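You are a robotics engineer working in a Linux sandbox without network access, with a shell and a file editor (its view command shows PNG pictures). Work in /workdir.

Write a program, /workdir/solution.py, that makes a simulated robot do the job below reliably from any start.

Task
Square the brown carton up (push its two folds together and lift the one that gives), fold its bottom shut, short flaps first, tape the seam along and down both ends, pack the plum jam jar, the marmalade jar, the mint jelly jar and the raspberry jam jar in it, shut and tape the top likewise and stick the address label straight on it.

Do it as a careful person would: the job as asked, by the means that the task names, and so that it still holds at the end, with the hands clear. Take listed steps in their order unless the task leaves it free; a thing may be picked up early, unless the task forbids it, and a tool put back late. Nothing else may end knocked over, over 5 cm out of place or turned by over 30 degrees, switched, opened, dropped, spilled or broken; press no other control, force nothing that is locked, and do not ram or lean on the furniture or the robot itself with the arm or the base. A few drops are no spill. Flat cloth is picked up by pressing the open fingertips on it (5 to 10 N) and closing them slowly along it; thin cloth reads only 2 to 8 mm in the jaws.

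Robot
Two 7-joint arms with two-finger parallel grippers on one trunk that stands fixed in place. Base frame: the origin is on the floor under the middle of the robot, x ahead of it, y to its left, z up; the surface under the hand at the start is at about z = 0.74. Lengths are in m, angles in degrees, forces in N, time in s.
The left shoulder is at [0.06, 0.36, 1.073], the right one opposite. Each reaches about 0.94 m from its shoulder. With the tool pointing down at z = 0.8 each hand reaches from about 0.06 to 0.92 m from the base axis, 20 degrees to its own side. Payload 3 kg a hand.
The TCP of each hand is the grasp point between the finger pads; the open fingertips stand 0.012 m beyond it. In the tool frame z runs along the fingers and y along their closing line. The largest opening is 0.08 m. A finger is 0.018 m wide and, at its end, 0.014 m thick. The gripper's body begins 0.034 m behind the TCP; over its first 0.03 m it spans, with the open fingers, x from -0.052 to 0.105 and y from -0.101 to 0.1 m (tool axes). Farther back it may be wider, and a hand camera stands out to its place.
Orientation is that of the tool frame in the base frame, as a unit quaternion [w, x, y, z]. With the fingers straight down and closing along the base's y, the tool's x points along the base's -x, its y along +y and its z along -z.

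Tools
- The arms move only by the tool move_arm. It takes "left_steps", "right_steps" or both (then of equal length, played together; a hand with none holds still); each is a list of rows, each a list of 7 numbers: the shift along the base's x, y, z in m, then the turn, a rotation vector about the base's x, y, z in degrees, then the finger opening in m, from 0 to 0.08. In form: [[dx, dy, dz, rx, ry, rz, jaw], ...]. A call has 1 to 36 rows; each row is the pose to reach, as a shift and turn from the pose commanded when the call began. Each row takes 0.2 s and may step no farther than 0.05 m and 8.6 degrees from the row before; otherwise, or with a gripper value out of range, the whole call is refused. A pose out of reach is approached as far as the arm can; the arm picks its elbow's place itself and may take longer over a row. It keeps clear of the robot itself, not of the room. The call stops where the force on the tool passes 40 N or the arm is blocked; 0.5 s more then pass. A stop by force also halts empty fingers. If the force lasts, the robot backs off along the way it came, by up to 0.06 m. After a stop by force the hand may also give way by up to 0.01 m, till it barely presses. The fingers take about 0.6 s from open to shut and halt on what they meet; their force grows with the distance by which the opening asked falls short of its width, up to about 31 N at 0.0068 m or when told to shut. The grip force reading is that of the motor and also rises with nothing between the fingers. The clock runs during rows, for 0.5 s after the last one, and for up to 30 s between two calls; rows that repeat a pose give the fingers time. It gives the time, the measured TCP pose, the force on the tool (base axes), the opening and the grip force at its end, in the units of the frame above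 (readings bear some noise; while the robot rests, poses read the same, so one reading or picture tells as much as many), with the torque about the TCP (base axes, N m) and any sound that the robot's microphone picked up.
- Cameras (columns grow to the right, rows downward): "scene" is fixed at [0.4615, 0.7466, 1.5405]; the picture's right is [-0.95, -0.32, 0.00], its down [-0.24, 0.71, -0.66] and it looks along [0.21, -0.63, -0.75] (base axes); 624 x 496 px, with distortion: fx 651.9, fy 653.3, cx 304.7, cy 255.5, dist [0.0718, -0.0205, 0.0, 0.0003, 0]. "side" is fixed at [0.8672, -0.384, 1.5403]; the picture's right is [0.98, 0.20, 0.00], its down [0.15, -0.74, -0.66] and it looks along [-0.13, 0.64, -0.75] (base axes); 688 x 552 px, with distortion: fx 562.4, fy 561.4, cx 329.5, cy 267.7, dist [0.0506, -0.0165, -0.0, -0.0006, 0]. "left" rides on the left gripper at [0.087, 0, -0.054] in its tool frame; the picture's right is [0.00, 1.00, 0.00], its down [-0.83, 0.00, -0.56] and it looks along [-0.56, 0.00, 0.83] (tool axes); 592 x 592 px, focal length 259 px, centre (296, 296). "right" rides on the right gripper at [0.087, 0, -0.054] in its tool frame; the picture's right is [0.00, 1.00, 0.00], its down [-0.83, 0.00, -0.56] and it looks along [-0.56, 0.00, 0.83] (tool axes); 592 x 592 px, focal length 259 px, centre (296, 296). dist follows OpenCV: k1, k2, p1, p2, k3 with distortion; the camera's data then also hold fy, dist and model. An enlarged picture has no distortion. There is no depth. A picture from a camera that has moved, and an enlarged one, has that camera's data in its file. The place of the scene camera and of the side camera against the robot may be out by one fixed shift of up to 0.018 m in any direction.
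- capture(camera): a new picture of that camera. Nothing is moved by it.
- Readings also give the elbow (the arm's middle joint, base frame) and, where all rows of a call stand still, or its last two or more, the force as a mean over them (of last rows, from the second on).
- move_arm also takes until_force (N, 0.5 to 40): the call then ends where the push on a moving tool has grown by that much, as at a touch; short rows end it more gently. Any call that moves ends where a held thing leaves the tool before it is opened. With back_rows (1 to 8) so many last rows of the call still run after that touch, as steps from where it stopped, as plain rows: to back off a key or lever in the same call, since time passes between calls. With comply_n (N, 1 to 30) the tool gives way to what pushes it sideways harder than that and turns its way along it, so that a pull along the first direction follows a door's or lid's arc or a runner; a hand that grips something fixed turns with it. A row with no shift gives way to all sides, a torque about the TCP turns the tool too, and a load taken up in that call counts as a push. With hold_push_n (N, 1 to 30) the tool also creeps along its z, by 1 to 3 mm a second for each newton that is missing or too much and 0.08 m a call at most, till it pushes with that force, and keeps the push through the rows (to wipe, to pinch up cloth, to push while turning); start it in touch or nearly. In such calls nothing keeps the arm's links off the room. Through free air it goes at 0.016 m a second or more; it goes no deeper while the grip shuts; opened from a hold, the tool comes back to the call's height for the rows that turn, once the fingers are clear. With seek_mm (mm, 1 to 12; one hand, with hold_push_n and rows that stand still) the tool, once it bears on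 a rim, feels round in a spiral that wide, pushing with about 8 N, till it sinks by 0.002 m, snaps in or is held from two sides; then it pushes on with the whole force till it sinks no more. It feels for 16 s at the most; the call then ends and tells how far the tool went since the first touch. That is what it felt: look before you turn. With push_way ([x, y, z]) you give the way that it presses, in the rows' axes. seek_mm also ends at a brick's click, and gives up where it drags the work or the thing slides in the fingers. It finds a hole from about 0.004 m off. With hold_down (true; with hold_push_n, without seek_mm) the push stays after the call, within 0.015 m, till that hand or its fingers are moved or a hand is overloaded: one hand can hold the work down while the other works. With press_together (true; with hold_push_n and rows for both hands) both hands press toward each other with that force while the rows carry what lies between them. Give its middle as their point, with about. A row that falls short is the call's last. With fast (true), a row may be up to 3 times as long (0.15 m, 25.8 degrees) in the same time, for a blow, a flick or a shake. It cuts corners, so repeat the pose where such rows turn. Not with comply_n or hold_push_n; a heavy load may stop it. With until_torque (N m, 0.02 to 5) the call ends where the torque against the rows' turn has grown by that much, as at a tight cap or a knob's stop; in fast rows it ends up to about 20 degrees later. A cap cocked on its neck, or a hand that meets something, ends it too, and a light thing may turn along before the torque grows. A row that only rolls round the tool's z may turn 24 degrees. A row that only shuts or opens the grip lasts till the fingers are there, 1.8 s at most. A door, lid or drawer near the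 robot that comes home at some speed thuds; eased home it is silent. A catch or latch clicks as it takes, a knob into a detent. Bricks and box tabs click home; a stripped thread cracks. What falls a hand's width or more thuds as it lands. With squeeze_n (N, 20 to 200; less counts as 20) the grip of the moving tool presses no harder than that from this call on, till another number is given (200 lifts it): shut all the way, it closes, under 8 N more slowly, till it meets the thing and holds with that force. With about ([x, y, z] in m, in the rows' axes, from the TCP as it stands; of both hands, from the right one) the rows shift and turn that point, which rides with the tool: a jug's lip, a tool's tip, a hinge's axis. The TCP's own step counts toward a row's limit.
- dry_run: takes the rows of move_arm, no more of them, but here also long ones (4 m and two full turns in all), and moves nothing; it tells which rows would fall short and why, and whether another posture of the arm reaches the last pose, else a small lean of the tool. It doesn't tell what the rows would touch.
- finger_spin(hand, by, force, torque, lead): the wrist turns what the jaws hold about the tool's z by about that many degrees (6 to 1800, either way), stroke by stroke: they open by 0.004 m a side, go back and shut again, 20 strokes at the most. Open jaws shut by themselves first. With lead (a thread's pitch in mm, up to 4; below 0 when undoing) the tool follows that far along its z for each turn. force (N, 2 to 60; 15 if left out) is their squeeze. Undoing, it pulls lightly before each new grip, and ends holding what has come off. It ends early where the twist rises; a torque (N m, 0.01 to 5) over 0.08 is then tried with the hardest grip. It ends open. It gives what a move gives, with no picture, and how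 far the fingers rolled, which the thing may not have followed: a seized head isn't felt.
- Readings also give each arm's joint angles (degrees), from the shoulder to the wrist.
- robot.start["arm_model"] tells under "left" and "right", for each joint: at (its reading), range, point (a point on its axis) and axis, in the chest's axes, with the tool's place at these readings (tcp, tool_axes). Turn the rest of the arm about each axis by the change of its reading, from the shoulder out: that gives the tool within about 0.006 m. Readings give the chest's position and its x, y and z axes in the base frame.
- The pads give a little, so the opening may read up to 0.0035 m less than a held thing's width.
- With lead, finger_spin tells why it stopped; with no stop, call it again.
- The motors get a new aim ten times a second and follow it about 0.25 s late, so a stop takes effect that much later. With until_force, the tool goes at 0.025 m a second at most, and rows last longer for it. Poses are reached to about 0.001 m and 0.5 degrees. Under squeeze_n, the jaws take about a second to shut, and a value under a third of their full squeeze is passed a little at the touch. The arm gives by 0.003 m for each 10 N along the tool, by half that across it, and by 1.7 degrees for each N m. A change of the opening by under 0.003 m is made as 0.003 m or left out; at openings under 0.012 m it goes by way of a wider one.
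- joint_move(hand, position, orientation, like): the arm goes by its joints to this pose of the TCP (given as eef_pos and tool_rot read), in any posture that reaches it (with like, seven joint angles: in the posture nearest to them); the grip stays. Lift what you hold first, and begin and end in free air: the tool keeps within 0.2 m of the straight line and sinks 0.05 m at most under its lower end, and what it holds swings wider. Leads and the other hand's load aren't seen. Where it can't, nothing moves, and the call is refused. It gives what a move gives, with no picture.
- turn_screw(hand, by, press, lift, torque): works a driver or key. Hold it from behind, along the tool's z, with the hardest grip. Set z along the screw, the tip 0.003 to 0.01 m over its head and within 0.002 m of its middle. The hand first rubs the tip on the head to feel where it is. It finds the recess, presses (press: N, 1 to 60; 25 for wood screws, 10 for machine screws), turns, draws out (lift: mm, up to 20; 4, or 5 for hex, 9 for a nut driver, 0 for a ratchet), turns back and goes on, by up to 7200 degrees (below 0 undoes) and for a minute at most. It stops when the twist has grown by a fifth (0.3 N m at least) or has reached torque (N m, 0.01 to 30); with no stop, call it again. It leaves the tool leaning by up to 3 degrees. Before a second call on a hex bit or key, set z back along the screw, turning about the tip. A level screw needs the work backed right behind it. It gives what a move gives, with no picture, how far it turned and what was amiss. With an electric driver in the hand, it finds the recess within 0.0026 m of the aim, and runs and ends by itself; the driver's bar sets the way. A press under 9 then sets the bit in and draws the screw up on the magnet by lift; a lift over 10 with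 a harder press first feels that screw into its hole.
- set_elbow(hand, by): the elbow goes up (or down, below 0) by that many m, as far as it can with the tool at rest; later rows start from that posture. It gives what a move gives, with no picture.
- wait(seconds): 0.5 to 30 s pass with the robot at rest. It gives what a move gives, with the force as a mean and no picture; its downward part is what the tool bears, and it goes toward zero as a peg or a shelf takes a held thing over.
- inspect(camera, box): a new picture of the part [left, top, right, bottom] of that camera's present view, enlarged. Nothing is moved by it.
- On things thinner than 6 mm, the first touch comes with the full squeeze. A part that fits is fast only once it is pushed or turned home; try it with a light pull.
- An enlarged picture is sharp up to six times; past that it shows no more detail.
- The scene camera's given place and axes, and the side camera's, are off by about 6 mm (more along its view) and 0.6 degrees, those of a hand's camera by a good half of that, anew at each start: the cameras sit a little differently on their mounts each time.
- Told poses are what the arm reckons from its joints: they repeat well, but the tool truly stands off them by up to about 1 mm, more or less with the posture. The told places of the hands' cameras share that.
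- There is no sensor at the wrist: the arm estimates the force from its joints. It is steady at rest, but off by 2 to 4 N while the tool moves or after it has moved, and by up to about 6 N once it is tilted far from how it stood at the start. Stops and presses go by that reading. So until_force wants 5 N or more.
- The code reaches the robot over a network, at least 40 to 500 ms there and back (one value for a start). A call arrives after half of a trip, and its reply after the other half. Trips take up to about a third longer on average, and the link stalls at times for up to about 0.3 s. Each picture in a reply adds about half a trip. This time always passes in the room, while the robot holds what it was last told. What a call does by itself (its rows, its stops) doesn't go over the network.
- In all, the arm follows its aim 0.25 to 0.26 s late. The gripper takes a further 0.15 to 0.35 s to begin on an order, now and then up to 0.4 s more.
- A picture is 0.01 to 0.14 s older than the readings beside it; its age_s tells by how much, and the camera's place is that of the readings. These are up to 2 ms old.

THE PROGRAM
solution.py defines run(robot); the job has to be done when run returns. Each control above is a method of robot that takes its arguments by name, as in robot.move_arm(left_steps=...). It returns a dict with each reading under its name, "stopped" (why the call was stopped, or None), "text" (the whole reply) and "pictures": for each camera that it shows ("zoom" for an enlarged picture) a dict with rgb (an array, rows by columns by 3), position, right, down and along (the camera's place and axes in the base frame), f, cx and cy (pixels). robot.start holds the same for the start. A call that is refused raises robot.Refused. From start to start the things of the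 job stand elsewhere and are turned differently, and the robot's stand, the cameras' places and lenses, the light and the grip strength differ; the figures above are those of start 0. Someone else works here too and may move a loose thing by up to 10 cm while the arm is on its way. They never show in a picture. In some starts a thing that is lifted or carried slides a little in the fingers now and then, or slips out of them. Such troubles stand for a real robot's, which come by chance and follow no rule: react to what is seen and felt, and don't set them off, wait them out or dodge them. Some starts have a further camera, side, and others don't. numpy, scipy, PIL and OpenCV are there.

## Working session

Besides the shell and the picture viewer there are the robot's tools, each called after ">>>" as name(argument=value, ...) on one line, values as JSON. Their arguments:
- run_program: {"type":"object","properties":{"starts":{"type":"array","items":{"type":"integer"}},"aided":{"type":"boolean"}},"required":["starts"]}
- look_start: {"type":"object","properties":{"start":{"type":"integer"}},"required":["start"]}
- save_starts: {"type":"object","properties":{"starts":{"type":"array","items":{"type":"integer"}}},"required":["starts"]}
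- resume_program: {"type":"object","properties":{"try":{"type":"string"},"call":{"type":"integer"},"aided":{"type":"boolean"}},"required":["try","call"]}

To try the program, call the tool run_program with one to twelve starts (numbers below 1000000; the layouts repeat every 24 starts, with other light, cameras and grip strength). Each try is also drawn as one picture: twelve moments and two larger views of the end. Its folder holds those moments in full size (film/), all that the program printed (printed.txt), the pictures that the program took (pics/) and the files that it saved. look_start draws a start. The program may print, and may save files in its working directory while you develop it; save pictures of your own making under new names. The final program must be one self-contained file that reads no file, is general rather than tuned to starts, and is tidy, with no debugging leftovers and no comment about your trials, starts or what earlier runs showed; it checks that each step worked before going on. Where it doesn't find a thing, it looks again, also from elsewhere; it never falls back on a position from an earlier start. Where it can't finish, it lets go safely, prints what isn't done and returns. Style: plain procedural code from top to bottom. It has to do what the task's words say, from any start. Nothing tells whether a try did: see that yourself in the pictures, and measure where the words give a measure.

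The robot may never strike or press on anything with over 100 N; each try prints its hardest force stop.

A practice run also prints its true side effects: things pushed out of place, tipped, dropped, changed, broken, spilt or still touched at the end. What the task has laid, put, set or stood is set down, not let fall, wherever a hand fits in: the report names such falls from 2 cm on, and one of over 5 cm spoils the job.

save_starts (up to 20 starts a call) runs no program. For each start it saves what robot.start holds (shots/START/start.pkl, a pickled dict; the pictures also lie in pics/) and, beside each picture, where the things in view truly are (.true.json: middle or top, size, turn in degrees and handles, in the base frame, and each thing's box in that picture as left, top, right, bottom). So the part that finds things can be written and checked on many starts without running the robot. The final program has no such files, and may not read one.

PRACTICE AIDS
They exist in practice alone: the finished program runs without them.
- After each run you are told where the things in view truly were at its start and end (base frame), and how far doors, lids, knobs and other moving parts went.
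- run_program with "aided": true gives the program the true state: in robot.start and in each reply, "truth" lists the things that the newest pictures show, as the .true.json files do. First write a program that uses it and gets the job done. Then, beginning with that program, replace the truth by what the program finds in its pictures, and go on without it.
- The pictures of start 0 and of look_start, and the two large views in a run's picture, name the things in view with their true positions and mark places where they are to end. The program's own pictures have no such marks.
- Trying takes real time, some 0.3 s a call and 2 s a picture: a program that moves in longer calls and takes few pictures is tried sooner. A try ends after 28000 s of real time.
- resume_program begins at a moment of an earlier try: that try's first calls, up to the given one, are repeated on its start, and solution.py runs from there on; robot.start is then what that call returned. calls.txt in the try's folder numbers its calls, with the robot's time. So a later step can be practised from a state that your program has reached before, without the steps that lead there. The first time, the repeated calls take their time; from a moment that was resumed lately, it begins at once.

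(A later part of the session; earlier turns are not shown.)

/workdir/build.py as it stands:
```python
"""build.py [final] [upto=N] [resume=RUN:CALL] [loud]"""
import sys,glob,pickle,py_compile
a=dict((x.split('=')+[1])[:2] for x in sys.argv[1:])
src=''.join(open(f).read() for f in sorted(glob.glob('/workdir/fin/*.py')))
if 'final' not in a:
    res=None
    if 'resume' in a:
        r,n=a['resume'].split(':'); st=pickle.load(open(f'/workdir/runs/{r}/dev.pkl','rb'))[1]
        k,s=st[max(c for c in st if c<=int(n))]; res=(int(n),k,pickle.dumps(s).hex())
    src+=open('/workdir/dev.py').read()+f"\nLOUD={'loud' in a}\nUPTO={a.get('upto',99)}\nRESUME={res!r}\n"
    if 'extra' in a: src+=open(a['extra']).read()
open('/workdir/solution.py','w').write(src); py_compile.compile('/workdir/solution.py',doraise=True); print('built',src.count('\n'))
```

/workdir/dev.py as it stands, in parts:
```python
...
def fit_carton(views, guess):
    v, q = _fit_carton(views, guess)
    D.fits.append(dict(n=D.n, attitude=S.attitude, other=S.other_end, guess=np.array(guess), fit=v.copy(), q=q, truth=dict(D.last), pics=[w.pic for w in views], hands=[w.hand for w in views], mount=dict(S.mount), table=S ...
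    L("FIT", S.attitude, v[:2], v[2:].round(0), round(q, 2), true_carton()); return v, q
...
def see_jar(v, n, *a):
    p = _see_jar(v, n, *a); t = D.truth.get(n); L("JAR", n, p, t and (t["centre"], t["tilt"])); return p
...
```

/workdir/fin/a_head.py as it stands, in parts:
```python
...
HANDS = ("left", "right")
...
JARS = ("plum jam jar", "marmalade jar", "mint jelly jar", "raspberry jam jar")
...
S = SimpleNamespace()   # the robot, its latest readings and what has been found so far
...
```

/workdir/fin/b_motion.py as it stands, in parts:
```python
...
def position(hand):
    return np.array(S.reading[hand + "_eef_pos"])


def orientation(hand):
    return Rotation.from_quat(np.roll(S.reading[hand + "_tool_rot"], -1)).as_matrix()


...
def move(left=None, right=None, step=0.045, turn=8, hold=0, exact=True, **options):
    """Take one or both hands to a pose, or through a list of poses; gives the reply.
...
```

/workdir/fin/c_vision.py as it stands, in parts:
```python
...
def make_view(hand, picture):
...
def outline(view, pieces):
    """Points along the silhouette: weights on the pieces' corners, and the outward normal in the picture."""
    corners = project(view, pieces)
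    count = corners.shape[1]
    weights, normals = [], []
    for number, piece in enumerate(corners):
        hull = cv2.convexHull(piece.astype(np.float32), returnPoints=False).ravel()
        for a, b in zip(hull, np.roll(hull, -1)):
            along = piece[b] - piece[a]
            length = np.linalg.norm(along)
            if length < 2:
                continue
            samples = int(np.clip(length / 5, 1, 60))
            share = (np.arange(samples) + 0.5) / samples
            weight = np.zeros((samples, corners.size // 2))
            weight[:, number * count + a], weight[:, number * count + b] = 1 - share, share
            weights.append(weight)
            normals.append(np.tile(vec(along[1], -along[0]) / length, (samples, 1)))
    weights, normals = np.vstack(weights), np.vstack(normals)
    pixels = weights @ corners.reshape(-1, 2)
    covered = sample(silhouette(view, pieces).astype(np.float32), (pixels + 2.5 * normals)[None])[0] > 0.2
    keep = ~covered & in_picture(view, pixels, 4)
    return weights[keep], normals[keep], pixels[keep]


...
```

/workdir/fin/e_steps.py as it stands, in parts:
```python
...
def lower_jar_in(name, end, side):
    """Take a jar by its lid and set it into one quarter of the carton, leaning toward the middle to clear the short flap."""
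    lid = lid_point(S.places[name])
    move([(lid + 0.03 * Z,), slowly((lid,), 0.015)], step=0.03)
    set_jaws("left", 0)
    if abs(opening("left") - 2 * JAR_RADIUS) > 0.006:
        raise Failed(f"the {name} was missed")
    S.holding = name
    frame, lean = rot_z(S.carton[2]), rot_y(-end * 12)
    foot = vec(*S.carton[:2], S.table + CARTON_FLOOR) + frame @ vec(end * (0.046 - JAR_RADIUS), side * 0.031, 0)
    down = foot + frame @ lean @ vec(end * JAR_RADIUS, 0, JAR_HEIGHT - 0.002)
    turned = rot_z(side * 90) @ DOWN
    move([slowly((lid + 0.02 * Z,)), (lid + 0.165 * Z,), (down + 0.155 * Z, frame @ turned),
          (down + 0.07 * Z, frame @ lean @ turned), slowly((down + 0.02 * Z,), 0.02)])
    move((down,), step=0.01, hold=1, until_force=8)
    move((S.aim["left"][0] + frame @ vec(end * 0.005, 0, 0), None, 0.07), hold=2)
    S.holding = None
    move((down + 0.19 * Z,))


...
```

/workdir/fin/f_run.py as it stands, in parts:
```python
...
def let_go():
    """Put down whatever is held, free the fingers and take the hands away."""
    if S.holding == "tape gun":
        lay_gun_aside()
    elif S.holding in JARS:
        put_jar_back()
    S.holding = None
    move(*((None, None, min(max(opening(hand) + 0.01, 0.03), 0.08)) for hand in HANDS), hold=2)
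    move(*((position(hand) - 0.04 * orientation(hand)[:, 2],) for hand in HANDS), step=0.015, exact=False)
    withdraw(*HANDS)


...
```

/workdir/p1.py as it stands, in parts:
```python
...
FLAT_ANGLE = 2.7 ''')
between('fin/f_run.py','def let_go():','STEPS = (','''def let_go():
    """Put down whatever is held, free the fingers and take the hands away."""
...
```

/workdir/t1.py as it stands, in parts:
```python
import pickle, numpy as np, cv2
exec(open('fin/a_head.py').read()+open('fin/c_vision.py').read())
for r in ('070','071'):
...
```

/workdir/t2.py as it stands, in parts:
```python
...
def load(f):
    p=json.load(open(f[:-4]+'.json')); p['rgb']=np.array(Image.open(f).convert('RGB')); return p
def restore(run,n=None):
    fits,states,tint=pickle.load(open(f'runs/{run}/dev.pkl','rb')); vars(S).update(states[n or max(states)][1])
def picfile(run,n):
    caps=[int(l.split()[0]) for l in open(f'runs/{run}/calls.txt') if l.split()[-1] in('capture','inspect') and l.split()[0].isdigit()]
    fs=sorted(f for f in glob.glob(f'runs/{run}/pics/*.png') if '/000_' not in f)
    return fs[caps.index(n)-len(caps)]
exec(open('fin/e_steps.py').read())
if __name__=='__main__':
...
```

```bash
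cd /workdir && cat > t9.py <<'E'
from t2 import *
import re
# false positives: every 6th stored picture pair, each jar
worst={}
for run in ('074_start0','075_start8','075_start15'):
    fits,states,tint=pickle.load(open(f'runs/{run}/dev.pkl','rb')); restore(run)
    jars=[np.array(t['centre'][:2]) for f in fits for n,t in f['truth'].items() if n in JARS]
    for f in sorted(glob.glob(f'runs/{run}/pics/*.png'))[4::2]:
        if not ('left' in f or 'right' in f): continue
        v=make_view('left' if 'left' in f else 'right',load(f))
        for name in JARS:
            own=[np.array(g['truth'][name]['centre'][:2]) for g in fits if name in g['truth']]
            p=see_jar([v],name)
            if p is not None and min(np.linalg.norm(p-o) for o in own)>0.03: print(f,name,p)
E
time python3 t9.py
for r in runs/06[7-9]* runs/07[0-5]*; do [ -f $r/log.txt ] && python3 - $r <<'E'
import sys,re
L=open(sys.argv[1]+'/log.txt').read().split('\n')
for i,l in enumerate(L):
    if '   moved' in l:
        nxt=next((x for x in L[i:] if 'moved' not in x),''); fn=nxt.split()[2].split(':')[0] if len(nxt.split())>2 else ''
        what=l.split('moved ')[1]
        if 'jar' in what and fn!='lower_jar_in' and '0.781]' not in what or 'gun' in what and fn in('side_views','overviews','look_at_gun','grip_gun','splay_long','fold_long','drag_short','slide_carton','calibrate','pack_jar','look_at_jar') or 'label' in what and fn not in('pick_label','lay_label') or 'carton' in what and fn in('overviews','calibrate','feel_table','look_at_gun','look_at_jar','pack_jar','lower_jar_in','grip_gun'):
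            print(sys.argv[1][5:],l[:130],fn)
E
done
```

```text
067_start2 [212 452s]    moved plum jam jar [0.6, 0.309, 0.774] -86.0 -> [0.6, 0.308, 0.794] -86.0 0 pick_jar
067_start2 [213 454s]    moved plum jam jar [0.6, 0.308, 0.794] -86.0 -> [0.599, 0.308, 0.953] -86.0 0 pick_jar
067_start2 [214 455s]    moved plum jam jar [0.599, 0.308, 0.953] -86.0 -> [0.667, -0.01, 0.81] -97.0 12 pack_jar
067_start2 [215 458s]    moved plum jam jar [0.667, -0.01, 0.81] -97.0 -> [0.668, -0.01, 0.786] -97.0 12 pack_jar
067_start2 [230 481s]    moved marmalade jar [0.617, 0.404, 0.773] -76.0 -> [0.616, 0.404, 0.794] -76.0 0 pick_jar
067_start2 [231 482s]    moved marmalade jar [0.616, 0.404, 0.794] -76.0 -> [0.616, 0.404, 0.953] -76.0 0 pick_jar
067_start2 [232 484s]    moved marmalade jar [0.616, 0.404, 0.953] -76.0 -> [0.591, 0.006, 0.809] -110.0 12 pack_jar
067_start2 [233 488s]    moved marmalade jar [0.591, 0.006, 0.809] -110.0 -> [0.591, 0.006, 0.784] -110.0 12 pack_jar
067_start2 [248 512s]    moved mint jelly jar [0.69, 0.278, 0.773] -77.0 -> [0.69, 0.277, 0.793] -77.0 0 pick_jar
067_start2 [249 513s]    moved mint jelly jar [0.69, 0.277, 0.793] -77.0 -> [0.69, 0.275, 0.773] -72.0 0 pick_jar
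074_start3 [241 526s]    moved mint jelly jar [0.709, 0.314, 0.773] -79.0 -> [0.667, 0.366, 0.773] -72.0 0 look_at_jar
074_start3 [243 527s]    moved mint jelly jar [0.666, 0.367, 0.773] -73.0 -> [0.654, 0.383, 0.773] -73.0 0 look_at_jarTraceback (most recent call last):
  File "/workdir/t9.py", line 13, in <module>
    p=see_jar([v],name)
  File "<string>", line 42, in see_jar
  File "<string>", line 145, in fit_edges
  File "<string>", line 112, in outline
    return _nx.concatenate(arrs, 0, dtype=dtype, casting=casting)
           ~~~~~~~~~~~~~~~^^^^^^^^^^^^^^^^^^^^^^^^^^^^^^^^^^^^^^^
ValueError: need at least one array to concatenate

real	0m10.800s
user	0m9.252s
sys	0m0.506s
```

```bash
cd /workdir && python3 - <<'E'
s=open('fin/c_vision.py').read()
s=s.replace('''            length = np.linalg.norm(along)
            if length < 2:
                continue
''','''            length = np.linalg.norm(along) + 1e-9
''')
open('fin/c_vision.py','w').write(s)
s=open('fin/f_run.py').read()
s=s.replace('''    move(*((position(hand) - 0.04 * orientation(hand)[:, 2],) for hand in HANDS), step=0.015, exact=False)
''','''    backs = {hand: -orientation(hand)[:, 2] for hand in HANDS}
    move(*((position(hand) + 0.04 * (Z if back[2] > 0.7 else back),) for hand, back in backs.items()), step=0.015, exact=False)
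''')
open('fin/f_run.py','w').write(s)
E
cat > regc.py <<'E'
from t2 import *
import sys
from multiprocessing import Pool
def job(run):
    fits,states,tint=pickle.load(open(f'runs/{run}/dev.pkl','rb')); restore(run); out=[]
    for f in fits[::2]:
        S.attitude,S.other_end,S.mount,S.table=f['attitude'],f['other'],f['mount'],f['table']
        vs=[make_view(h,load(picfile(run,n))) for h,n in zip(f['hands'],f['pics'])]
        v,q=fit_carton(vs,f['guess']); out.append((*np.abs(v-f['fit'])[:3]*(1000,1000,1),np.abs(v-f['fit'])[4:].max(),q-f['q'],q))
    return out
with Pool(2) as P: R=np.array(sum(P.map(job,sys.argv[1:]),[]))
print(len(R)); print(np.percentile(R,[0,5,50,95,100],axis=0).round(2))
E
python3 regc.py 074_start0 075_start15 074_start3 075_start5; python3 reg.py; python3 t9.py
```

```text
53
[[ 0.    0.    0.    0.01 -0.02  0.64]
 [ 0.    0.    0.    0.02 -0.01  0.71]
 [ 0.01  0.02  0.01  0.11 -0.    0.92]
 [ 0.07  0.06  0.04  0.82  0.01  0.97]
 [ 0.15  0.76  0.06  3.96  0.12  0.98]]
gun far      n= 10 score min 0.74 med 0.85 err med 0.4 max 0.8 miss []
gun near     n= 38 score min 0.55 med 0.73 err med 0.5 max 0.8 miss []
marma far    n= 10 score min 0.69 med 0.83 err med 2.2 max 9.5 miss []
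marma in     n=  7 score min 0.75 med 0.89 err med 0.4 max 1.6 miss []
marma near   n=  7 score min 0.57 med 0.67 err med 1.0 max 2.1 miss []
mint  far    n= 10 score min 0.60 med 0.68 err med 1.5 max 9.5 miss []
mint  in     n=  6 score min 0.89 med 0.93 err med 0.7 max 1.0 miss []
mint  near   n=  8 score min 0.61 med 0.71 err med 1.0 max 1.9 miss []
plum  far    n= 10 score min 0.75 med 0.83 err med 2.0 max 9.4 miss []
plum  in     n=  7 score min 0.83 med 0.89 err med 1.0 max 1.2 miss []
plum  near   n=  7 score min 0.66 med 0.69 err med 0.7 max 1.0 miss []
raspb far    n= 10 score min 0.65 med 0.71 err med 2.0 max 9.3 miss []
raspb in     n=  6 score min 0.79 med 0.83 err med 0.8 max 1.0 miss []
raspb near   n=  6 score min 0.74 med 0.79 err med 0.9 max 1.9 miss []
```

```bash
cd /workdir && python3 - <<'E'
s=open('fin/e_steps.py').read()
s=s.replace('''None, 0.07), hold=2)
    S.holding = None
''','''None, 0.07), hold=2)
    S.holding, S.places[name] = None, down[:2]
''')
open('fin/e_steps.py','w').write(s)
E
cat > summ.sh <<'E'
#!/bin/bash
# summ.sh RUNPREFIX : one-glance summary of runs
for r in /workdir/runs/$1*; do echo "## $(basename $r) grip $(grep -m1 -oE 'grip_gun.* g[0-9]+' $r/log.txt | grep -oE 'g[0-9]+$') pics $(grep -c capture $r/calls.txt)"; grep -E "TAPE|LABEL" $r/log.txt | awk '{printf "%s ", ($3=="TAPE"? $4 : "L")}'; echo; grep -E "tape_near_end" $r/log.txt | grep -oE "F\[[^]]*\]|heard: [a-z, ]*(rip|snap)" | tr '\n' ' ' | sed 's/  */ /g; s/heard: //g' | cut -c1-330; echo; grep FIT $r/log.txt | awk '{for(i=1;i<=NF;i++) if($i ~ /^T\[/ ) {if($(i-1)<0.72) printf "%s:%s ", $1, $(i-1)}}'; echo; done
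E
chmod +x summ.sh; python3 build.py
```

```text
built 1555
```

>>> run_program(starts=[1,2,10,11,12,13], aided=true)

```text
start 1: the program ran to its end; ended at 1050 s after 432 calls; force stops 0; side effects: none; picture: runs/086_start1/film.png
truly, at the start (base frame, m): brown carton middle [0.721, 0.101, 0.742], turned -106.0 degrees; plum jam jar middle [0.608, 0.306, 0.773], turned -110.0 degrees; brown carton inside top [0.68, 0.113, 0.813], turned -106.0 degrees; marmalade jar middle [0.595, 0.445, 0.773], turned -72.0 degrees; mint jelly jar middle [0.713, 0.305, 0.773], turned -44.0 degrees; raspberry jam jar middle [0.694, 0.443, 0.773], turned -74.0 degrees; address label middle [0.828, 0.434, 0.815], turned -122.0 degrees; brown carton back bottom flap middle [0.603, -0.011, 0.751], turned to 0.0 degrees (shut 90.0, open 0.0); brown carton right bottom flap middle [0.598, -0.041, 0.744], turned to -0.0 degrees (shut 90.0, open 0.0); brown carton back wall middle [0.683, -0.033, 0.751], turned to 178.0 degrees (shut 90.0, open 0.0); brown carton front bottom flap middle [0.64, 0.124, 0.742], turned to 0.0 degrees (shut 90.0, open 0.0); brown carton back top flap middle [0.764, -0.056, 0.751], turned to 0.0 degrees (shut 90.0, open 0.0); brown carton left bottom flap middle [0.652, 0.152, 0.748], turned to 0.0 degrees (shut 90.0, open 0.0); brown carton left wall middle [0.729, 0.13, 0.748], turned to 2.0 degrees (shut 90.0, open 0.0); pressing block middle [0.28, 0.64, 0.758], turned 0.0 degrees; brown carton front top flap middle [0.802, 0.079, 0.742], turned to 0.0 degrees (shut 90.0, open 0.0)
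truly, at the end (base frame, m): brown carton middle [0.646, 0.113, 0.79], turned -8.0 degrees; plum jam jar middle [0.68, 0.003, 0.781], turned -108.0 degrees; marmalade jar middle [0.584, 0.018, 0.781], turned -72.0 degrees; mint jelly jar middle [0.688, 0.066, 0.781], turned -22.0 degrees; raspberry jam jar middle [0.594, 0.08, 0.781], turned -50.0 degrees; address label middle [0.645, 0.075, 0.84], turned -98.0 degrees
truly, parts that move: brown carton back bottom flap turns from 90 (shut) to 0 (open) degrees: 0 at the start, -88.8 to 90.3 on the way, 90 at the end; brown carton right bottom flap turns from 90 (shut) to 0 (open) degrees: -0 at the start, -0 to 110.9 on the way, 89.7 at the end; brown carton back wall turns from 90 (shut) to 0 (open) degrees: 178 at the start, 46.2 to 178 on the way, 92.6 at the end; brown carton front bottom flap turns from 90 (shut) to 0 (open) degrees: 0 at the start, -88.6 to 90.4 on the way, 90 at the end; brown carton back top flap turns from 90 (shut) to 0 (open) degrees: 0 at the start, -89.1 to 90.4 on the way, 90.2 at the end; brown carton left bottom flap turns from 90 (shut) to 0 (open) degrees: 0 at the start, 0 to 111.4 on the way, 89.7 at the end; brown carton left wall turns from 90 (shut) to 0 (open) degrees: 2 at the start, 2 to 133.8 on the way, 87.4 at the end; brown carton front top flap turns from 90 (shut) to 0 (open) degrees: 0 at the start, -89.8 to 90.3 on the way, 90.2 at the end
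[134] tape_far_end:1064 stopped in row 5 (right hand): the held thing left the tool; the commanded pose is now the measured one
Trouble while taping the bottom: stopped in row 5 (right hand): the held thing left the tool; the commanded pose is now the measured one.
[152] tape_far_end:1064 stopped in row 7 (right hand): the held thing left the tool; the commanded pose is now the measured one
Trouble while taping the bottom: stopped in row 7 (right hand): the held thing left the tool; the commanded pose is now the measured one.
[240] splay_short:873 left hand out of reach: row 3 (row 3: the arm would meet the other arm; short by 0.019 m and 0.0 degrees)
[432 1050s] END

start 2: the program ran to its end; ended at 710 s after 339 calls; force stops 5, the hardest at 69 N; side effects: none; picture: runs/086_start2/film.png
truly, at the start (base frame, m): brown carton middle [0.705, 0.109, 0.742], turned -75.0 degrees; plum jam jar middle [0.6, 0.309, 0.773], turned -86.0 degrees; brown carton inside top [0.665, 0.098, 0.813], turned -75.0 degrees; marmalade jar middle [0.618, 0.404, 0.773], turned -75.0 degrees; mint jelly jar middle [0.69, 0.278, 0.773], turned -77.0 degrees; raspberry jam jar middle [0.706, 0.387, 0.773], turned -81.0 degrees; address label middle [0.806, 0.346, 0.815], turned -90.0 degrees; brown carton back bottom flap middle [0.66, -0.048, 0.751], turned to 0.0 degrees (shut 90.0, open 0.0); brown carton right bottom flap middle [0.671, -0.076, 0.744], turned to -0.0 degrees (shut 90.0, open 0.0); brown carton front bottom flap middle [0.624, 0.087, 0.742], turned to 0.0 degrees (shut 90.0, open 0.0); brown carton left bottom flap middle [0.62, 0.117, 0.748], turned to 0.0 degrees (shut 90.0, open 0.0); brown carton back wall middle [0.741, -0.027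, 0.751], turned to 178.0 degrees (shut 90.0, open 0.0); brown carton right wall middle [0.748, -0.056, 0.744], turned to 2.0 degrees (shut 90.0, open 0.0); brown carton left wall middle [0.698, 0.138, 0.748], turned to 2.0 degrees (shut 90.0, open 0.0); brown carton back top flap middle [0.822, -0.006, 0.751], turned to 0.0 degrees (shut 90.0, open 0.0); pressing block middle [0.28, 0.64, 0.758], turned 0.0 degrees
truly, at the end (base frame, m): brown carton middle [0.661, 0.057, 0.79], turned -2.0 degrees; plum jam jar middle [0.678, -0.009, 0.779], turned -159.0 degrees; brown carton inside top [0.658, -0.014, 0.748], turned -2.0 degrees; marmalade jar middle [0.611, -0.043, 0.781], turned -97.0 degrees; mint jelly jar middle [0.69, 0.294, 0.773], turned -18.0 degrees; raspberry jam jar middle [0.706, 0.387, 0.773], turned -81.0 degrees; address label middle [0.806, 0.346, 0.815], turned -90.0 degrees; pressing block middle [0.28, 0.64, 0.758], turned 0.0 degrees
truly, parts that move: brown carton back bottom flap turns from 90 (shut) to 0 (open) degrees: 0 at the start, -89.7 to 90.3 on the way, 90 at the end; brown carton right bottom flap turns from 90 (shut) to 0 (open) degrees: -0 at the start, -0 to 111.5 on the way, 89.7 at the end; brown carton front bottom flap turns from 90 (shut) to 0 (open) degrees: 0 at the start, -88.9 to 90.4 on the way, 90 at the end; brown carton left bottom flap turns from 90 (shut) to 0 (open) degrees: 0 at the start, 0 to 112.7 on the way, 89.7 at the end; brown carton back wall turns from 90 (shut) to 0 (open) degrees: 178 at the start, 46.3 to 178 on the way, 91.6 at the end; brown carton right wall turns from 90 (shut) to 0 (open) degrees: 2 at the start, 2 to 133.7 on the way, 88.4 at the end; brown carton left wall turns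 from 90 (shut) to 0 (open) degrees: 2 at the start, 2 to 133.7 on the way, 88.4 at the end; brown carton back top flap turns from 90 (shut) to 0 (open) degrees: 0 at the start, -88.5 to 1.4 on the way, -50.4 at the end
[196] splay_short:873 left hand out of reach: row 3 (row 3: the arm would meet the other arm; short by 0.014 m and 0.0 degrees)
Trouble while packing the jars: the plum jam jar was missed.
[263] lower_jar_in:1285 stopped in row 17 (left hand): the force on the tool passed its limit at 65 N (the readings are from after the stop); the commanded pose is 
Trouble while packing the jars: stopped in row 17 (left hand): the force on the tool passed its limit at 65 N (the readings are from after the stop); the commanded pose is now the measured one.
[280] lower_jar_in:1285 stopped in row 17 (left hand): the force on the tool passed its limit at 58 N (the readings are from after the stop); the commanded pose is 
Trouble while packing the jars: stopped in row 17 (left hand): the force on the tool passed its limit at 58 N (the readings are from after the stop); the commanded pose is now the measured one.
[297] lower_jar_in:1285 stopped in row 17 (left hand): the force on the tool passed its limit at 57 N (the readings are from after the stop); the commanded pose is 
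Trouble while packing the jars: stopped in row 17 (left hand): the force on the tool passed its limit at 57 N (the readings are from after the stop); the commanded pose is now the measured one.
[314] lower_jar_in:1285 stopped in row 18 (left hand): the force on the tool passed its limit at 69 N (the readings are from after the stop); the commanded pose is 
Trouble while packing the jars: stopped in row 18 (left hand): the force on the tool passed its limit at 69 N (the readings are from after the stop); the commanded pose is now the measured one.
[331] lower_jar_in:1285 stopped in row 18 (left hand): the force on the tool passed its limit at 47 N (the readings are from after the stop); the commanded pose is 
Trouble while packing the jars: stopped in row 18 (left hand): the force on the tool passed its limit at 47 N (the readings are from after the stop); the commanded pose is now the measured one.
Not done: packing the jars, folding the top shut, taping the top, sticking the label on
[339 710s] END

start 10: the program ran to its end; ended at 617 s after 263 calls; force stops 0; side effects: none; picture: runs/086_start10/film.png
truly, at the start (base frame, m): brown carton middle [0.659, 0.077, 0.742], turned -56.0 degrees; plum jam jar middle [0.609, 0.312, 0.773], turned -84.0 degrees; brown carton inside top [0.624, 0.054, 0.813], turned -56.0 degrees; marmalade jar middle [0.601, 0.403, 0.773], turned -83.0 degrees; mint jelly jar middle [0.688, 0.307, 0.773], turned -77.0 degrees; raspberry jam jar middle [0.713, 0.408, 0.773], turned -69.0 degrees; address label middle [0.824, 0.33, 0.815], turned -58.0 degrees; brown carton left bottom flap middle [0.576, 0.057, 0.748], turned to 0.0 degrees (shut 90.0, open 0.0); brown carton front bottom flap middle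 [0.59, 0.03, 0.742], turned to 0.0 degrees (shut 90.0, open 0.0); brown carton back bottom flap middle [0.669, -0.085, 0.751], turned to 0.0 degrees (shut 90.0, open 0.0); pressing block middle [0.28, 0.64, 0.758], turned 0.0 degrees; brown carton left wall middle [0.642, 0.102, 0.748], turned to 2.0 degrees (shut 90.0, open 0.0)
truly, at the end (base frame, m): brown carton middle [0.648, 0.124, 0.859], turned 175.0 degrees; plum jam jar middle [0.609, 0.312, 0.773], turned -84.0 degrees; brown carton inside top [0.642, 0.052, 0.901], turned 175.0 degrees; marmalade jar middle [0.601, 0.403, 0.773], turned -83.0 degrees; mint jelly jar middle [0.688, 0.307, 0.773], turned -77.0 degrees; raspberry jam jar middle [0.713, 0.408, 0.773], turned -69.0 degrees; address label middle [0.824, 0.33, 0.815], turned -58.0 degrees; pressing block middle [0.28, 0.64, 0.758], turned 0.0 degrees; brown carton front bottom flap middle [0.646, 0.095, 0.929], turned to 52.8 degrees (shut 90.0, open 0.0)
truly, parts that move: brown carton left bottom flap turns from 90 (shut) to 0 (open) degrees: 0 at the start, 0 to 111.5 on the way, 88.6 at the end; brown carton front bottom flap turns from 90 (shut) to 0 (open) degrees: 0 at the start, -89.2 to 90.3 on the way, 52.8 at the end; brown carton back bottom flap turns from 90 (shut) to 0 (open) degrees: 0 at the start, -88.6 to 90.3 on the way, 52.8 at the end; brown carton left wall turns from 90 (shut) to 0 (open) degrees: 2 at the start, 2 to 133.5 on the way, 87.6 at the end; brown carton left top flap turns from 90 (shut) to 0 (open) degrees: 0 at the start, 0 to 1.3 on the way, 1.3 at the end; brown carton front top flap turns from 90 (shut) to 0 (open) degrees: 0 at the start, -0.9 to 4.1 on the way, 1.6 at the end; brown carton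 back wall turns from 90 (shut) to 0 (open) degrees: 178 at the start, 46.5 to 178 on the way, 92.4 at the end; brown carton right bottom flap turns from 90 (shut) to 0 (open) degrees: -0 at the start, -1 to 110.4 on the way, 88.6 at the end
[136] tape_far_end:1064 stopped in row 23 (right hand): the held thing left the tool; the commanded pose is now the measured one
Trouble while taping the bottom: stopped in row 23 (right hand): the held thing left the tool; the commanded pose is now the measured one.
Trouble while taping the bottom: the tape gun is nowhere to be seen.
Trouble while taping the bottom: the tape gun is nowhere to be seen.
Trouble while taping the bottom: the tape gun is nowhere to be seen.
Trouble while taping the bottom: the tape gun is nowhere to be seen.
Trouble while taping the bottom: the tape gun is nowhere to be seen.
Not done: taping the bottom, turning the carton over, packing the jars, folding the top shut, taping the top, sticking the label on
[263 617s] END

start 11: the program ran to its end; ended at 928 s after 413 calls; force stops 0; side effects: none; picture: runs/086_start11/film.png
truly, at the start (base frame, m): brown carton middle [0.691, 0.068, 0.742], turned -103.0 degrees; plum jam jar middle [0.622, 0.31, 0.773], turned -87.0 degrees; brown carton inside top [0.65, 0.078, 0.813], turned -103.0 degrees; marmalade jar middle [0.605, 0.454, 0.773], turned -76.0 degrees; mint jelly jar middle [0.712, 0.299, 0.773], turned -109.0 degrees; raspberry jam jar middle [0.694, 0.428, 0.773], turned -69.0 degrees; address label middle [0.848, 0.343, 0.815], turned -104.0 degrees; brown carton back bottom flap middle [0.578, -0.049, 0.751], turned to 0.0 degrees (shut 90.0, open 0.0); brown carton right bottom flap middle [0.575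, -0.079, 0.744], turned to -0.0 degrees (shut 90.0, open 0.0); brown carton back wall middle [0.66, -0.068, 0.751], turned to 178.0 degrees (shut 90.0, open 0.0); brown carton right wall middle [0.653, -0.097, 0.744], turned to 2.0 degrees (shut 90.0, open 0.0); brown carton front bottom flap middle [0.61, 0.087, 0.742], turned to 0.0 degrees (shut 90.0, open 0.0); brown carton left bottom flap middle [0.62, 0.116, 0.748], turned to 0.0 degrees (shut 90.0, open 0.0); brown carton left wall middle [0.698, 0.098, 0.748], turned to 2.0 degrees (shut 90.0, open 0.0); brown carton back top flap middle [0.741, -0.087, 0.751], turned to 0.0 degrees (shut 90.0, open 0.0); brown carton right top flap middle [0.731, -0.115, 0.744], turned to -0.0 degrees (shut 90.0, open 0.0)
truly, at the end (base frame, m): brown carton middle [0.66, 0.112, 0.79], turned -9.0 degrees; plum jam jar middle [0.695, 0.001, 0.781], turned -116.0 degrees; brown carton inside top [0.648, 0.041, 0.748], turned -9.0 degrees; marmalade jar middle [0.6, 0.018, 0.781], turned -94.0 degrees; mint jelly jar middle [0.702, 0.063, 0.781], turned -88.0 degrees; raspberry jam jar middle [0.61, 0.079, 0.781], turned -47.0 degrees; address label middle [0.658, 0.074, 0.84], turned -99.0 degrees; pressing block middle [0.28, 0.64, 0.758], turned 0.0 degrees
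truly, parts that move: brown carton back bottom flap turns from 90 (shut) to 0 (open) degrees: 0 at the start, -89.2 to 90.3 on the way, 90 at the end; brown carton right bottom flap turns from 90 (shut) to 0 (open) degrees: -0 at the start, -0.4 to 109.8 on the way, 89.7 at the end; brown carton back wall turns from 90 (shut) to 0 (open) degrees: 178 at the start, 45.9 to 178 on the way, 92.7 at the end; brown carton right wall turns from 90 (shut) to 0 (open) degrees: 2 at the start, 2 to 134.1 on the way, 87.3 at the end; brown carton front bottom flap turns from 90 (shut) to 0 (open) degrees: 0 at the start, -88.8 to 90.4 on the way, 90 at the end; brown carton left bottom flap turns from 90 (shut) to 0 (open) degrees: 0 at the start, 0 to 111.2 on the way, 89.7 at the end; brown carton left wall turns from 90 (shut) to 0 (open) degrees: 2 at the start, 2 to 134.1 on the way, 87.3 at the end; brown carton back top flap turns from 90 (shut) to 0 (open) degrees: 0 at the start, -89.1 to 90.3 on the way, 90.2 at the end
[201] splay_short:873 left hand out of reach: row 3 (row 3: the arm would meet the other arm; short by 0.02 m and 0.0 degrees)
[322] tape_far_end:1064 stopped in row 11 (right hand): the held thing left the tool; the commanded pose is now the measured one
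Trouble while taping the top: stopped in row 11 (right hand): the held thing left the tool; the commanded pose is now the measured one.
[413 928s] END

start 12: the program ran to its end; ended at 958 s after 426 calls; force stops 1, the hardest at 40 N; side effects: none; picture: runs/086_start12/film.png
truly, at the start (base frame, m): brown carton middle [0.692, 0.126, 0.742], turned -83.0 degrees; plum jam jar middle [0.614, 0.334, 0.773], turned -90.0 degrees; brown carton inside top [0.65, 0.121, 0.813], turned -83.0 degrees; marmalade jar middle [0.614, 0.409, 0.773], turned -84.0 degrees; mint jelly jar middle [0.692, 0.286, 0.773], turned -104.0 degrees; raspberry jam jar middle [0.73, 0.366, 0.773], turned -75.0 degrees; address label middle [0.865, 0.36, 0.815], turned -103.0 degrees; brown carton back wall middle [0.709, -0.013, 0.751], turned to 178.0 degrees (shut 90.0, open 0.0); brown carton back bottom flap middle [0.626, -0.023, 0.751], turned to 0.0 degrees (shut 90.0, open 0.0); brown carton right wall middle [0.713, -0.043, 0.744], turned to 2.0 degrees (shut 90.0, open 0.0); brown carton right bottom flap middle [0.633, -0.053, 0.744], turned to -0.0 degrees (shut 90.0, open 0.0); brown carton back top flap middle [0.792, -0.003, 0.751], turned to 0.0 degrees (shut 90.0, open 0.0); brown carton right top flap middle [0.792, -0.033, 0.744], turned to -0.0 degrees (shut 90.0, open 0.0); pressing block middle [0.28, 0.64, 0.758], turned 0.0 degrees; brown carton front bottom flap middle [0.609, 0.116, 0.742], turned to 0.0 degrees (shut 90.0, open 0.0); brown carton left wall middle [0.688, 0.156, 0.748], turned to 2.0 degrees (shut 90.0, open 0.0)
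truly, at the end (base frame, m): brown carton middle [0.638, 0.112, 0.79], turned -5.0 degrees; plum jam jar middle [0.681, 0.006, 0.781], turned -85.0 degrees; brown carton inside top [0.632, 0.041, 0.748], turned -5.0 degrees; marmalade jar middle [0.585, 0.013, 0.781], turned -78.0 degrees; mint jelly jar middle [0.687, 0.067, 0.781], turned -78.0 degrees; raspberry jam jar middle [0.589, 0.076, 0.781], turned -49.0 degrees; address label middle [0.638, 0.075, 0.84], turned -95.0 degrees; pressing block middle [0.28, 0.64, 0.758], turned 0.0 degrees
truly, parts that move: brown carton back wall turns from 90 (shut) to 0 (open) degrees: 178 at the start, 46.6 to 178 on the way, 92.8 at the end; brown carton back bottom flap turns from 90 (shut) to 0 (open) degrees: 0 at the start, -89.1 to 90.4 on the way, 90 at the end; brown carton right wall turns from 90 (shut) to 0 (open) degrees: 2 at the start, 2 to 133.4 on the way, 87.2 at the end; brown carton right bottom flap turns from 90 (shut) to 0 (open) degrees: -0 at the start, -0.1 to 111.1 on the way, 89.7 at the end; brown carton back top flap turns from 90 (shut) to 0 (open) degrees: 0 at the start, -88.1 to 90.4 on the way, 90.2 at the end; brown carton right top flap turns from 90 (shut) to 0 (open) degrees: -0 at the start, -101.4 to 100.1 on the way, 89.9 at the end; brown carton front bottom flap turns from 90 (shut) to 0 (open) degrees: 0 at the start, -89.9 to 90.4 on the way, 90 at the end; brown carton left wall turns from 90 (shut) to 0 (open) degrees: 2 at the start, 2 to 133.4 on the way, 87.2 at the end
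[200] splay_short:873 left hand out of reach: row 3 (row 3: the arm would meet the other arm; short by 0.015 m and 0.0 degrees)
[327] lay_tape:1110 stopped in row 21 (left hand): the force on the tool passed its limit at 40 N (the readings are from after the stop); the commanded pose is 
Trouble while taping the top: stopped in row 21 (left hand): the force on the tool passed its limit at 40 N (the readings are from after the stop); the commanded pose is now the measured one.
[426 958s] END

start 13: the program ran to its end; ended at 894 s after 408 calls; force stops 0; side effects: none; picture: runs/086_start13/film.png
truly, at the start (base frame, m): brown carton middle [0.699, 0.12, 0.742], turned -93.0 degrees; plum jam jar middle [0.592, 0.283, 0.773], turned -108.0 degrees; brown carton inside top [0.656, 0.122, 0.813], turned -93.0 degrees; marmalade jar middle [0.61, 0.427, 0.773], turned -96.0 degrees; mint jelly jar middle [0.68, 0.285, 0.773], turned -90.0 degrees; raspberry jam jar middle [0.707, 0.442, 0.773], turned -62.0 degrees; address label middle [0.818, 0.339, 0.815], turned -73.0 degrees; brown carton back bottom flap middle [0.608, -0.016, 0.751], turned to 0.0 degrees (shut 90.0, open 0.0); brown carton back wall middle [0.692, -0.02, 0.751], turned to 178.0 degrees (shut 90.0, open 0.0); brown carton right bottom flap middle [0.611, -0.046, 0.744], turned to -0.0 degrees (shut 90.0, open 0.0); brown carton right wall middle [0.691, -0.05, 0.744], turned to 2.0 degrees (shut 90.0, open 0.0); brown carton front bottom flap middle [0.615, 0.124, 0.742], turned to 0.0 degrees (shut 90.0, open 0.0); brown carton left bottom flap middle [0.62, 0.154, 0.748], turned to 0.0 degrees (shut 90.0, open 0.0); brown carton back top flap middle [0.776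, -0.024, 0.751], turned to 0.0 degrees (shut 90.0, open 0.0); brown carton left wall middle [0.7, 0.15, 0.748], turned to 2.0 degrees (shut 90.0, open 0.0); brown carton right top flap middle [0.771, -0.054, 0.744], turned to -0.0 degrees (shut 90.0, open 0.0)
truly, at the end (base frame, m): brown carton middle [0.647, 0.103, 0.79], turned -8.0 degrees; plum jam jar middle [0.682, -0.007, 0.781], turned -113.0 degrees; brown carton inside top [0.636, 0.032, 0.748], turned -8.0 degrees; marmalade jar middle [0.59, 0.007, 0.781], turned -94.0 degrees; mint jelly jar middle [0.691, 0.055, 0.781], turned -72.0 degrees; raspberry jam jar middle [0.597, 0.07, 0.781], turned -40.0 degrees; address label middle [0.65, 0.065, 0.84], turned -98.0 degrees; pressing block middle [0.28, 0.64, 0.758], turned 0.0 degrees
truly, parts that move: brown carton back bottom flap turns from 90 (shut) to 0 (open) degrees: 0 at the start, -89 to 90.4 on the way, 90 at the end; brown carton back wall turns from 90 (shut) to 0 (open) degrees: 178 at the start, 46.2 to 178 on the way, 92.8 at the end; brown carton right bottom flap turns from 90 (shut) to 0 (open) degrees: -0 at the start, -0.3 to 111.6 on the way, 89.7 at the end; brown carton right wall turns from 90 (shut) to 0 (open) degrees: 2 at the start, 2 to 133.8 on the way, 87.2 at the end; brown carton front bottom flap turns from 90 (shut) to 0 (open) degrees: 0 at the start, -89.5 to 90.4 on the way, 90 at the end; brown carton left bottom flap turns from 90 (shut) to 0 (open) degrees: 0 at the start, 0 to 112.5 on the way, 89.7 at the end; brown carton back top flap turns from 90 (shut) to 0 (open) degrees: 0 at the start, -89.9 to 90.4 on the way, 90.2 at the end; brown carton left wall turns from 90 (shut) to 0 (open) degrees: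 2 at the start, 2 to 133.8 on the way, 87.2 at the end
[199] splay_short:873 left hand out of reach: row 3 (row 3: the arm would meet the other arm; short by 0.017 m and 0.0 degrees)
[214] lower_jar_in:1285 stopped in row 6 (left hand): the held thing left the tool; the commanded pose is now the measured one
Trouble while packing the jars: stopped in row 6 (left hand): the held thing left the tool; the commanded pose is now the measured one.
[408 894s] END
```

```bash
cd /workdir; ./summ.sh 086; awk -F'[][ ]' '$2>=203 && $2<=282' runs/086_start2/log.txt | grep -v -E "side_views|pack_jar:" | cut -c1-190
```

```text
## 086_start1 grip g21 pics 85
L True True True True True True L L L 
F[-4 0 -1] rip, rip F[-6 1 -2] rip F[ 5 1 13] F[-6 1 -2] rip F[-10 1 0] snap F[-1 0 -2] rip, rip F[-3 -1 -2] rip F[-3 1 16] F[-2 1 -3] rip, snap, rip F[-7 1 -1] snap 

[8:0.58 [12:0.57 [16:0.65 [25:0.61 [32:0.64 
## 086_start10 grip g26 pics 61
L 


## 086_start11 grip g22 pics 81
L L True True True True True True L L L 
F[-1 2 -2] rip, rip F[-2 2 -3] rip F[-1 1 12] F[-5 1 -6] rip F[-8 2 -3] snap F[-2 2 -2] rip, rip F[-2 3 -3] rip F[-3 2 12] F[-4 1 -5] rip, snap, rip F[-7 1 -3] snap 

[12:0.65 [21:0.61 [28:0.64 
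## 086_start12 grip g40 pics 84
L L True True True False True True True L L L 
F[-4 0 -3] rip, rip, rip F[-3 0 -2] F[-1 0 12] F[-5 1 -3] rip F[-5 1 -4] snap F[-2 0 -3] rip, rip F[-2 0 -3] rip F[-2 3 13] F[-5 0 -2] rip, snap, rip F[-11 2 -2] rip, snap 

[12:0.67 
## 086_start13 grip g42 pics 79
L True True True True True True L L L 
F[ 0 0 -3] rip, rip, rip F[ 0 1 -3] F[ 0 0 12] F[-4 2 -2] rip F[-9 2 -2] snap F[ 0 1 -2] rip, rip F[ 0 1 -3] rip F[ 0 0 13] F[-5 1 -4] rip, snap, rip F[-9 2 -2] rip, snap 

[8:0.63 [17:0.7 
## 086_start2 grip g36 pics 68
L True True True 
F[ 0 6 -3] rip, rip F[-1 4 -5] rip F[-4 2 14] F[-5 4 -5] rip F[-11 5 -5] snap 


[203 457s] FIT standing [0.643 0.027] [ -9.  92. -58. -53. -50. -50.] 0.96 T[0.653 0.097 0.79 ] y-9.0 t90 in[0.642, 0.026, 0.748] bbf=90 btf=-51 bw=92 fbf=90 ftf=-52 ltf=-54 lw=88 rtf=-60 rw
[206 462s] look_at_jar:1245 l[0.601 0.31  0.977] F[ 0  0 -1] w0.0699
[207 463s] look_at_jar:1247 l[0.601 0.31  0.868] F[0 0 0] w0.0699
[208 464s] JAR plum jam jar [0.6  0.31] ([0.6, 0.309, 0.773], 0)
[209 464s]    moved plum jam jar [0.6, 0.309, 0.773] -86.0 -> [0.615, 0.246, 0.773] -85.0 0
[209 464s] lower_jar_in:1276 l[0.6   0.31  0.806] F[0 0 0] w0.0699
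[210 466s] lower_jar_in:1277 l[0.599 0.31  0.806] F[0 0 0] w0.0000 g28
[211 468s] let_go:1409 l[0.599 0.31  0.806] F[0 0 0] w0.0300 r[ 0.458 -0.46   1.1  ] F[-2  0 -2] w0.0798
[212 469s] let_go:1411 l[0.598 0.309 0.846] F[ 0 -1 -1] w0.0300 r[ 0.458 -0.46   1.14 ] F[-2  0 -2] w0.0798
[213 470s] let_go:1412 l[0.598 0.309 0.987] F[-1 -1 -1] w0.0300 r[ 0.458 -0.46   1.14 ] F[ 0  0 -1] w0.0798
[214 472s] let_go:1412 l[0.598 0.31  1.101] F[-1  1  0] w0.0300 r[ 0.458 -0.46   1.14 ] F[-2  1 -2] w0.0798
[217 476s] FIT standing [0.643 0.027] [ -9.  92. -58. -54. -50. -50.] 0.95 T[0.653 0.097 0.79 ] y-9.0 t90 in[0.642, 0.026, 0.748] bbf=90 btf=-51 bw=92 fbf=90 ftf=-52 ltf=-54 lw=88 rtf=-60 rw
[220 481s] look_at_jar:1245 l[0.599 0.31  0.978] F[-2  0 -1] w0.0700
[221 483s] look_at_jar:1247 l[0.599 0.309 0.867] F[-2  0 -2] w0.0700
[222 484s] JAR plum jam jar None ([0.615, 0.246, 0.773], 0)
[223 484s] overviews:502 l[0.598 0.31  1.008] F[-1 -1 -1] w0.0700
[224 486s] overviews:502 l[0.599 0.31  1.101] F[-1  0  1] w0.0700
[225 487s] overviews:503 l[0.577 0.24  1.101] F[-1  0  0] w0.0800
[226 490s] JAR plum jam jar [0.614 0.246] ([0.615, 0.246, 0.773], 0)
[227 490s] look_at_jar:1245 l[0.614 0.247 0.977] F[-2  0  0] w0.0700
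[228 492s] look_at_jar:1247 l[0.614 0.246 0.868] F[ 0  0 -2] w0.0700
[229 493s] JAR plum jam jar [0.614 0.246] ([0.615, 0.246, 0.773], 0)
[230 493s]    moved brown carton [0.653, 0.097, 0.79] -9.0 -> [0.66, 0.073, 0.785] 0.0 66
[230 493s] lower_jar_in:1276 l[0.614 0.245 0.806] F[-1  0  1] w0.0700
[231 495s] lower_jar_in:1277 l[0.614 0.246 0.806] F[0 0 0] w0.0495 g35
[232 496s]    moved brown carton [0.66, 0.073, 0.785] 0.0 -> [0.66, 0.054, 0.79] 0.0 90
[232 496s]    moved plum jam jar [0.615, 0.245, 0.774] -86.0 -> [0.676, -0.012, 0.806] -154.0 13
[232 496s] lower_jar_in:1285 l[ 0.669 -0.01   0.837] F[-1 -2 -4] w0.0495 g36
[233 501s]    moved plum jam jar [0.676, -0.012, 0.806] -154.0 -> [0.675, -0.012, 0.786] -154.0 13
[233 501s] lower_jar_in:1287 l[ 0.669 -0.009  0.817] F[ 0  0 -2] w0.0495 g36
[234 503s] lower_jar_in:1288 l[ 0.674 -0.01   0.818] F[ 0  0 -1] w0.0695
[235 504s] lower_jar_in:1290 l[ 0.668 -0.009  1.007] F[-1  0 -1] w0.0695
[240 512s] FIT standing [ 0.659 -0.013] [ -2.  92. -58. -54. -51. -50.] 0.98 T[0.661 0.057 0.79 ] y-2.0 t90 in[0.658, -0.014, 0.748] bbf=90 btf=-50 bw=92 ftf=-52 lbf=90 ltf=-53 lw=88 rtf=-60
[240 512s] JAR plum jam jar [ 0.674 -0.009] ([0.68, -0.009, 0.78], 7)
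[243 517s] look_at_jar:1245 l[0.619 0.406 0.977] F[-3  0  0] w0.0695
[244 519s] look_at_jar:1247 l[0.618 0.406 0.867] F[ 0 -2  0] w0.0695
[245 520s] JAR marmalade jar [0.617 0.405] ([0.618, 0.404, 0.773], 0)
[246 520s] lower_jar_in:1276 l[0.617 0.405 0.806] F[ 1 -2 -1] w0.0695
[247 522s] lower_jar_in:1277 l[0.617 0.405 0.806] F[ 1  0 -1] w0.0494 g36
[248 524s]    moved marmalade jar [0.617, 0.404, 0.773] -75.0 -> [0.619, -0.044, 0.805] -97.0 12
[248 524s] lower_jar_in:1285 l[ 0.626 -0.043  0.837] F[0 0 0] w0.0494 g36
[249 528s]    moved marmalade jar [0.619, -0.044, 0.805] -97.0 -> [0.618, -0.044, 0.786] -97.0 12
[249 528s] lower_jar_in:1287 l[ 0.625 -0.044  0.817] F[ 1 -1 -2] w0.0494 g36
[250 530s] lower_jar_in:1288 l[ 0.621 -0.043  0.817] F[0 2 0] w0.0704
[251 531s] lower_jar_in:1290 l[ 0.625 -0.044  1.007] F[ 0  0 -2] w0.0704
[256 539s] FIT standing [ 0.659 -0.014] [ -2.  92. -58. -54. -51. -50.] 0.97 T[0.661 0.057 0.79 ] y-2.0 t90 in[0.658, -0.014, 0.748] bbf=90 btf=-50 bw=92 ftf=-52 ltf=-53 lw=88 rtf=-60 rw=88
[256 539s] JAR marmalade jar [ 0.61  -0.042] ([0.611, -0.043, 0.781], 0)
[258 543s] look_at_jar:1245 l[0.691 0.279 0.978] F[-2  0 -1] w0.0700
[259 548s] look_at_jar:1247 l[0.691 0.279 0.868] F[-1  0 -1] w0.0700
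[260 550s] JAR mint jelly jar [0.69  0.278] ([0.69, 0.278, 0.773], 0)
[261 550s] lower_jar_in:1276 l[0.69  0.279 0.806] F[-1  0  1] w0.0700
[262 551s] lower_jar_in:1277 l[0.69  0.279 0.806] F[-1  1  1] w0.0492 g36
[263 553s]    moved mint jelly jar [0.689, 0.278, 0.774] -77.0 -> [0.702, 0.011, 0.851] -48.0 10
[263 553s] lower_jar_in:1285 l[0.696 0.011 0.882] F[-1 -2 -3] w0.0495 g36 stops so far: 1, the hardest at 65 N stopped in row 17 (left hand): the force on the tool passed its limit at 65 N (
[264 557s]    moved mint jelly jar [0.702, 0.011, 0.851] -48.0 -> [0.692, 0.281, 0.811] -136.0 3
[264 557s] put_jar_back:1266 l[0.691 0.28  0.843] F[-2  1 -4] w0.0494 g36 stops so far: 1, the hardest at 65 N
[265 562s]    moved mint jelly jar [0.692, 0.281, 0.811] -136.0 -> [0.692, 0.28, 0.774] -136.0 2
[265 562s] put_jar_back:1268 l[0.691 0.28  0.806] F[-2 -1  1] w0.0494 g36 stops so far: 1, the hardest at 65 N
[266 564s] put_jar_back:1269 l[0.691 0.28  0.806] F[-1 -1 -1] w0.0704 stops so far: 1, the hardest at 65 N
[267 566s] let_go:1409 l[0.691 0.28  0.806] F[-1 -1 -1] w0.0800 r[ 0.458 -0.461  1.1  ] F[ 0  1 -3] w0.0798 stops so far: 1, the hardest at 65 N
[268 568s] let_go:1411 l[0.691 0.282 0.844] F[-3  1  0] w0.0800 r[ 0.457 -0.459  1.141] F[ 0  0 -2] w0.0798 stops so far: 1, the hardest at 65 N
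[269 569s] let_go:1412 l[0.691 0.282 0.984] F[ 0  1 -1] w0.0800 r[ 0.458 -0.459  1.14 ] F[-2  0 -2] w0.0798 stops so far: 1, the hardest at 65 N
[270 570s] let_go:1412 l[0.648 0.282 1.098] F[0 1 0] w0.0800 r[ 0.458 -0.459  1.14 ] F[-2  0 -2] w0.0798 stops so far: 1, the hardest at 65 N
[273 575s] FIT standing [ 0.659 -0.014] [ -2.  92. -58. -54. -51. -49.] 0.98 T[0.661 0.057 0.79 ] y-2.0 t90 in[0.658, -0.014, 0.748] btf=-50 bw=92 fbf=90 ftf=-52 ltf=-53 lw=88 rtf=-60 rw=88
[275 579s] look_at_jar:1245 l[0.691 0.281 0.975] F[ 1 -1 -2] w0.0700 stops so far: 1, the hardest at 65 N
[276 583s] look_at_jar:1247 l[0.691 0.28  0.865] F[-1 -2 -2] w0.0700 stops so far: 1, the hardest at 65 N
[277 585s] JAR mint jelly jar [0.692 0.282] ([0.692, 0.281, 0.773], 0)
[278 585s] lower_jar_in:1276 l[0.693 0.284 0.803] F[ 0  0 -1] w0.0700 stops so far: 1, the hardest at 65 N
[279 586s] lower_jar_in:1277 l[0.693 0.284 0.803] F[ 0  0 -1] w0.0495 g36 stops so far: 1, the hardest at 65 N
[280 588s]    moved mint jelly jar [0.691, 0.281, 0.774] -136.0 -> [0.701, 0.013, 0.851] -110.0 9
[280 588s] lower_jar_in:1285 l[0.697 0.015 0.877] F[-4 -2 -5] w0.0505 g35 stops so far: 2, the hardest at 65 N stopped in row 17 (left hand): the force on the tool passed its limit at 58 N (
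[281 592s]    moved mint jelly jar [0.701, 0.013, 0.851] -110.0 -> [0.691, 0.282, 0.818] 162.0 0
[281 592s] put_jar_back:1266 l[0.694 0.283 0.847] F[ 0  1 -2] w0.0494 g36 stops so far: 2, the hardest at 65 N
[282 597s]    moved mint jelly jar [0.691, 0.282, 0.818] 162.0 -> [0.69, 0.282, 0.777] 162.0 0
[282 597s] put_jar_back:1268 l[0.694 0.283 0.807] F[-1  0 -2] w0.0494 g36 stops so far: 2, the hardest at 65 N
```

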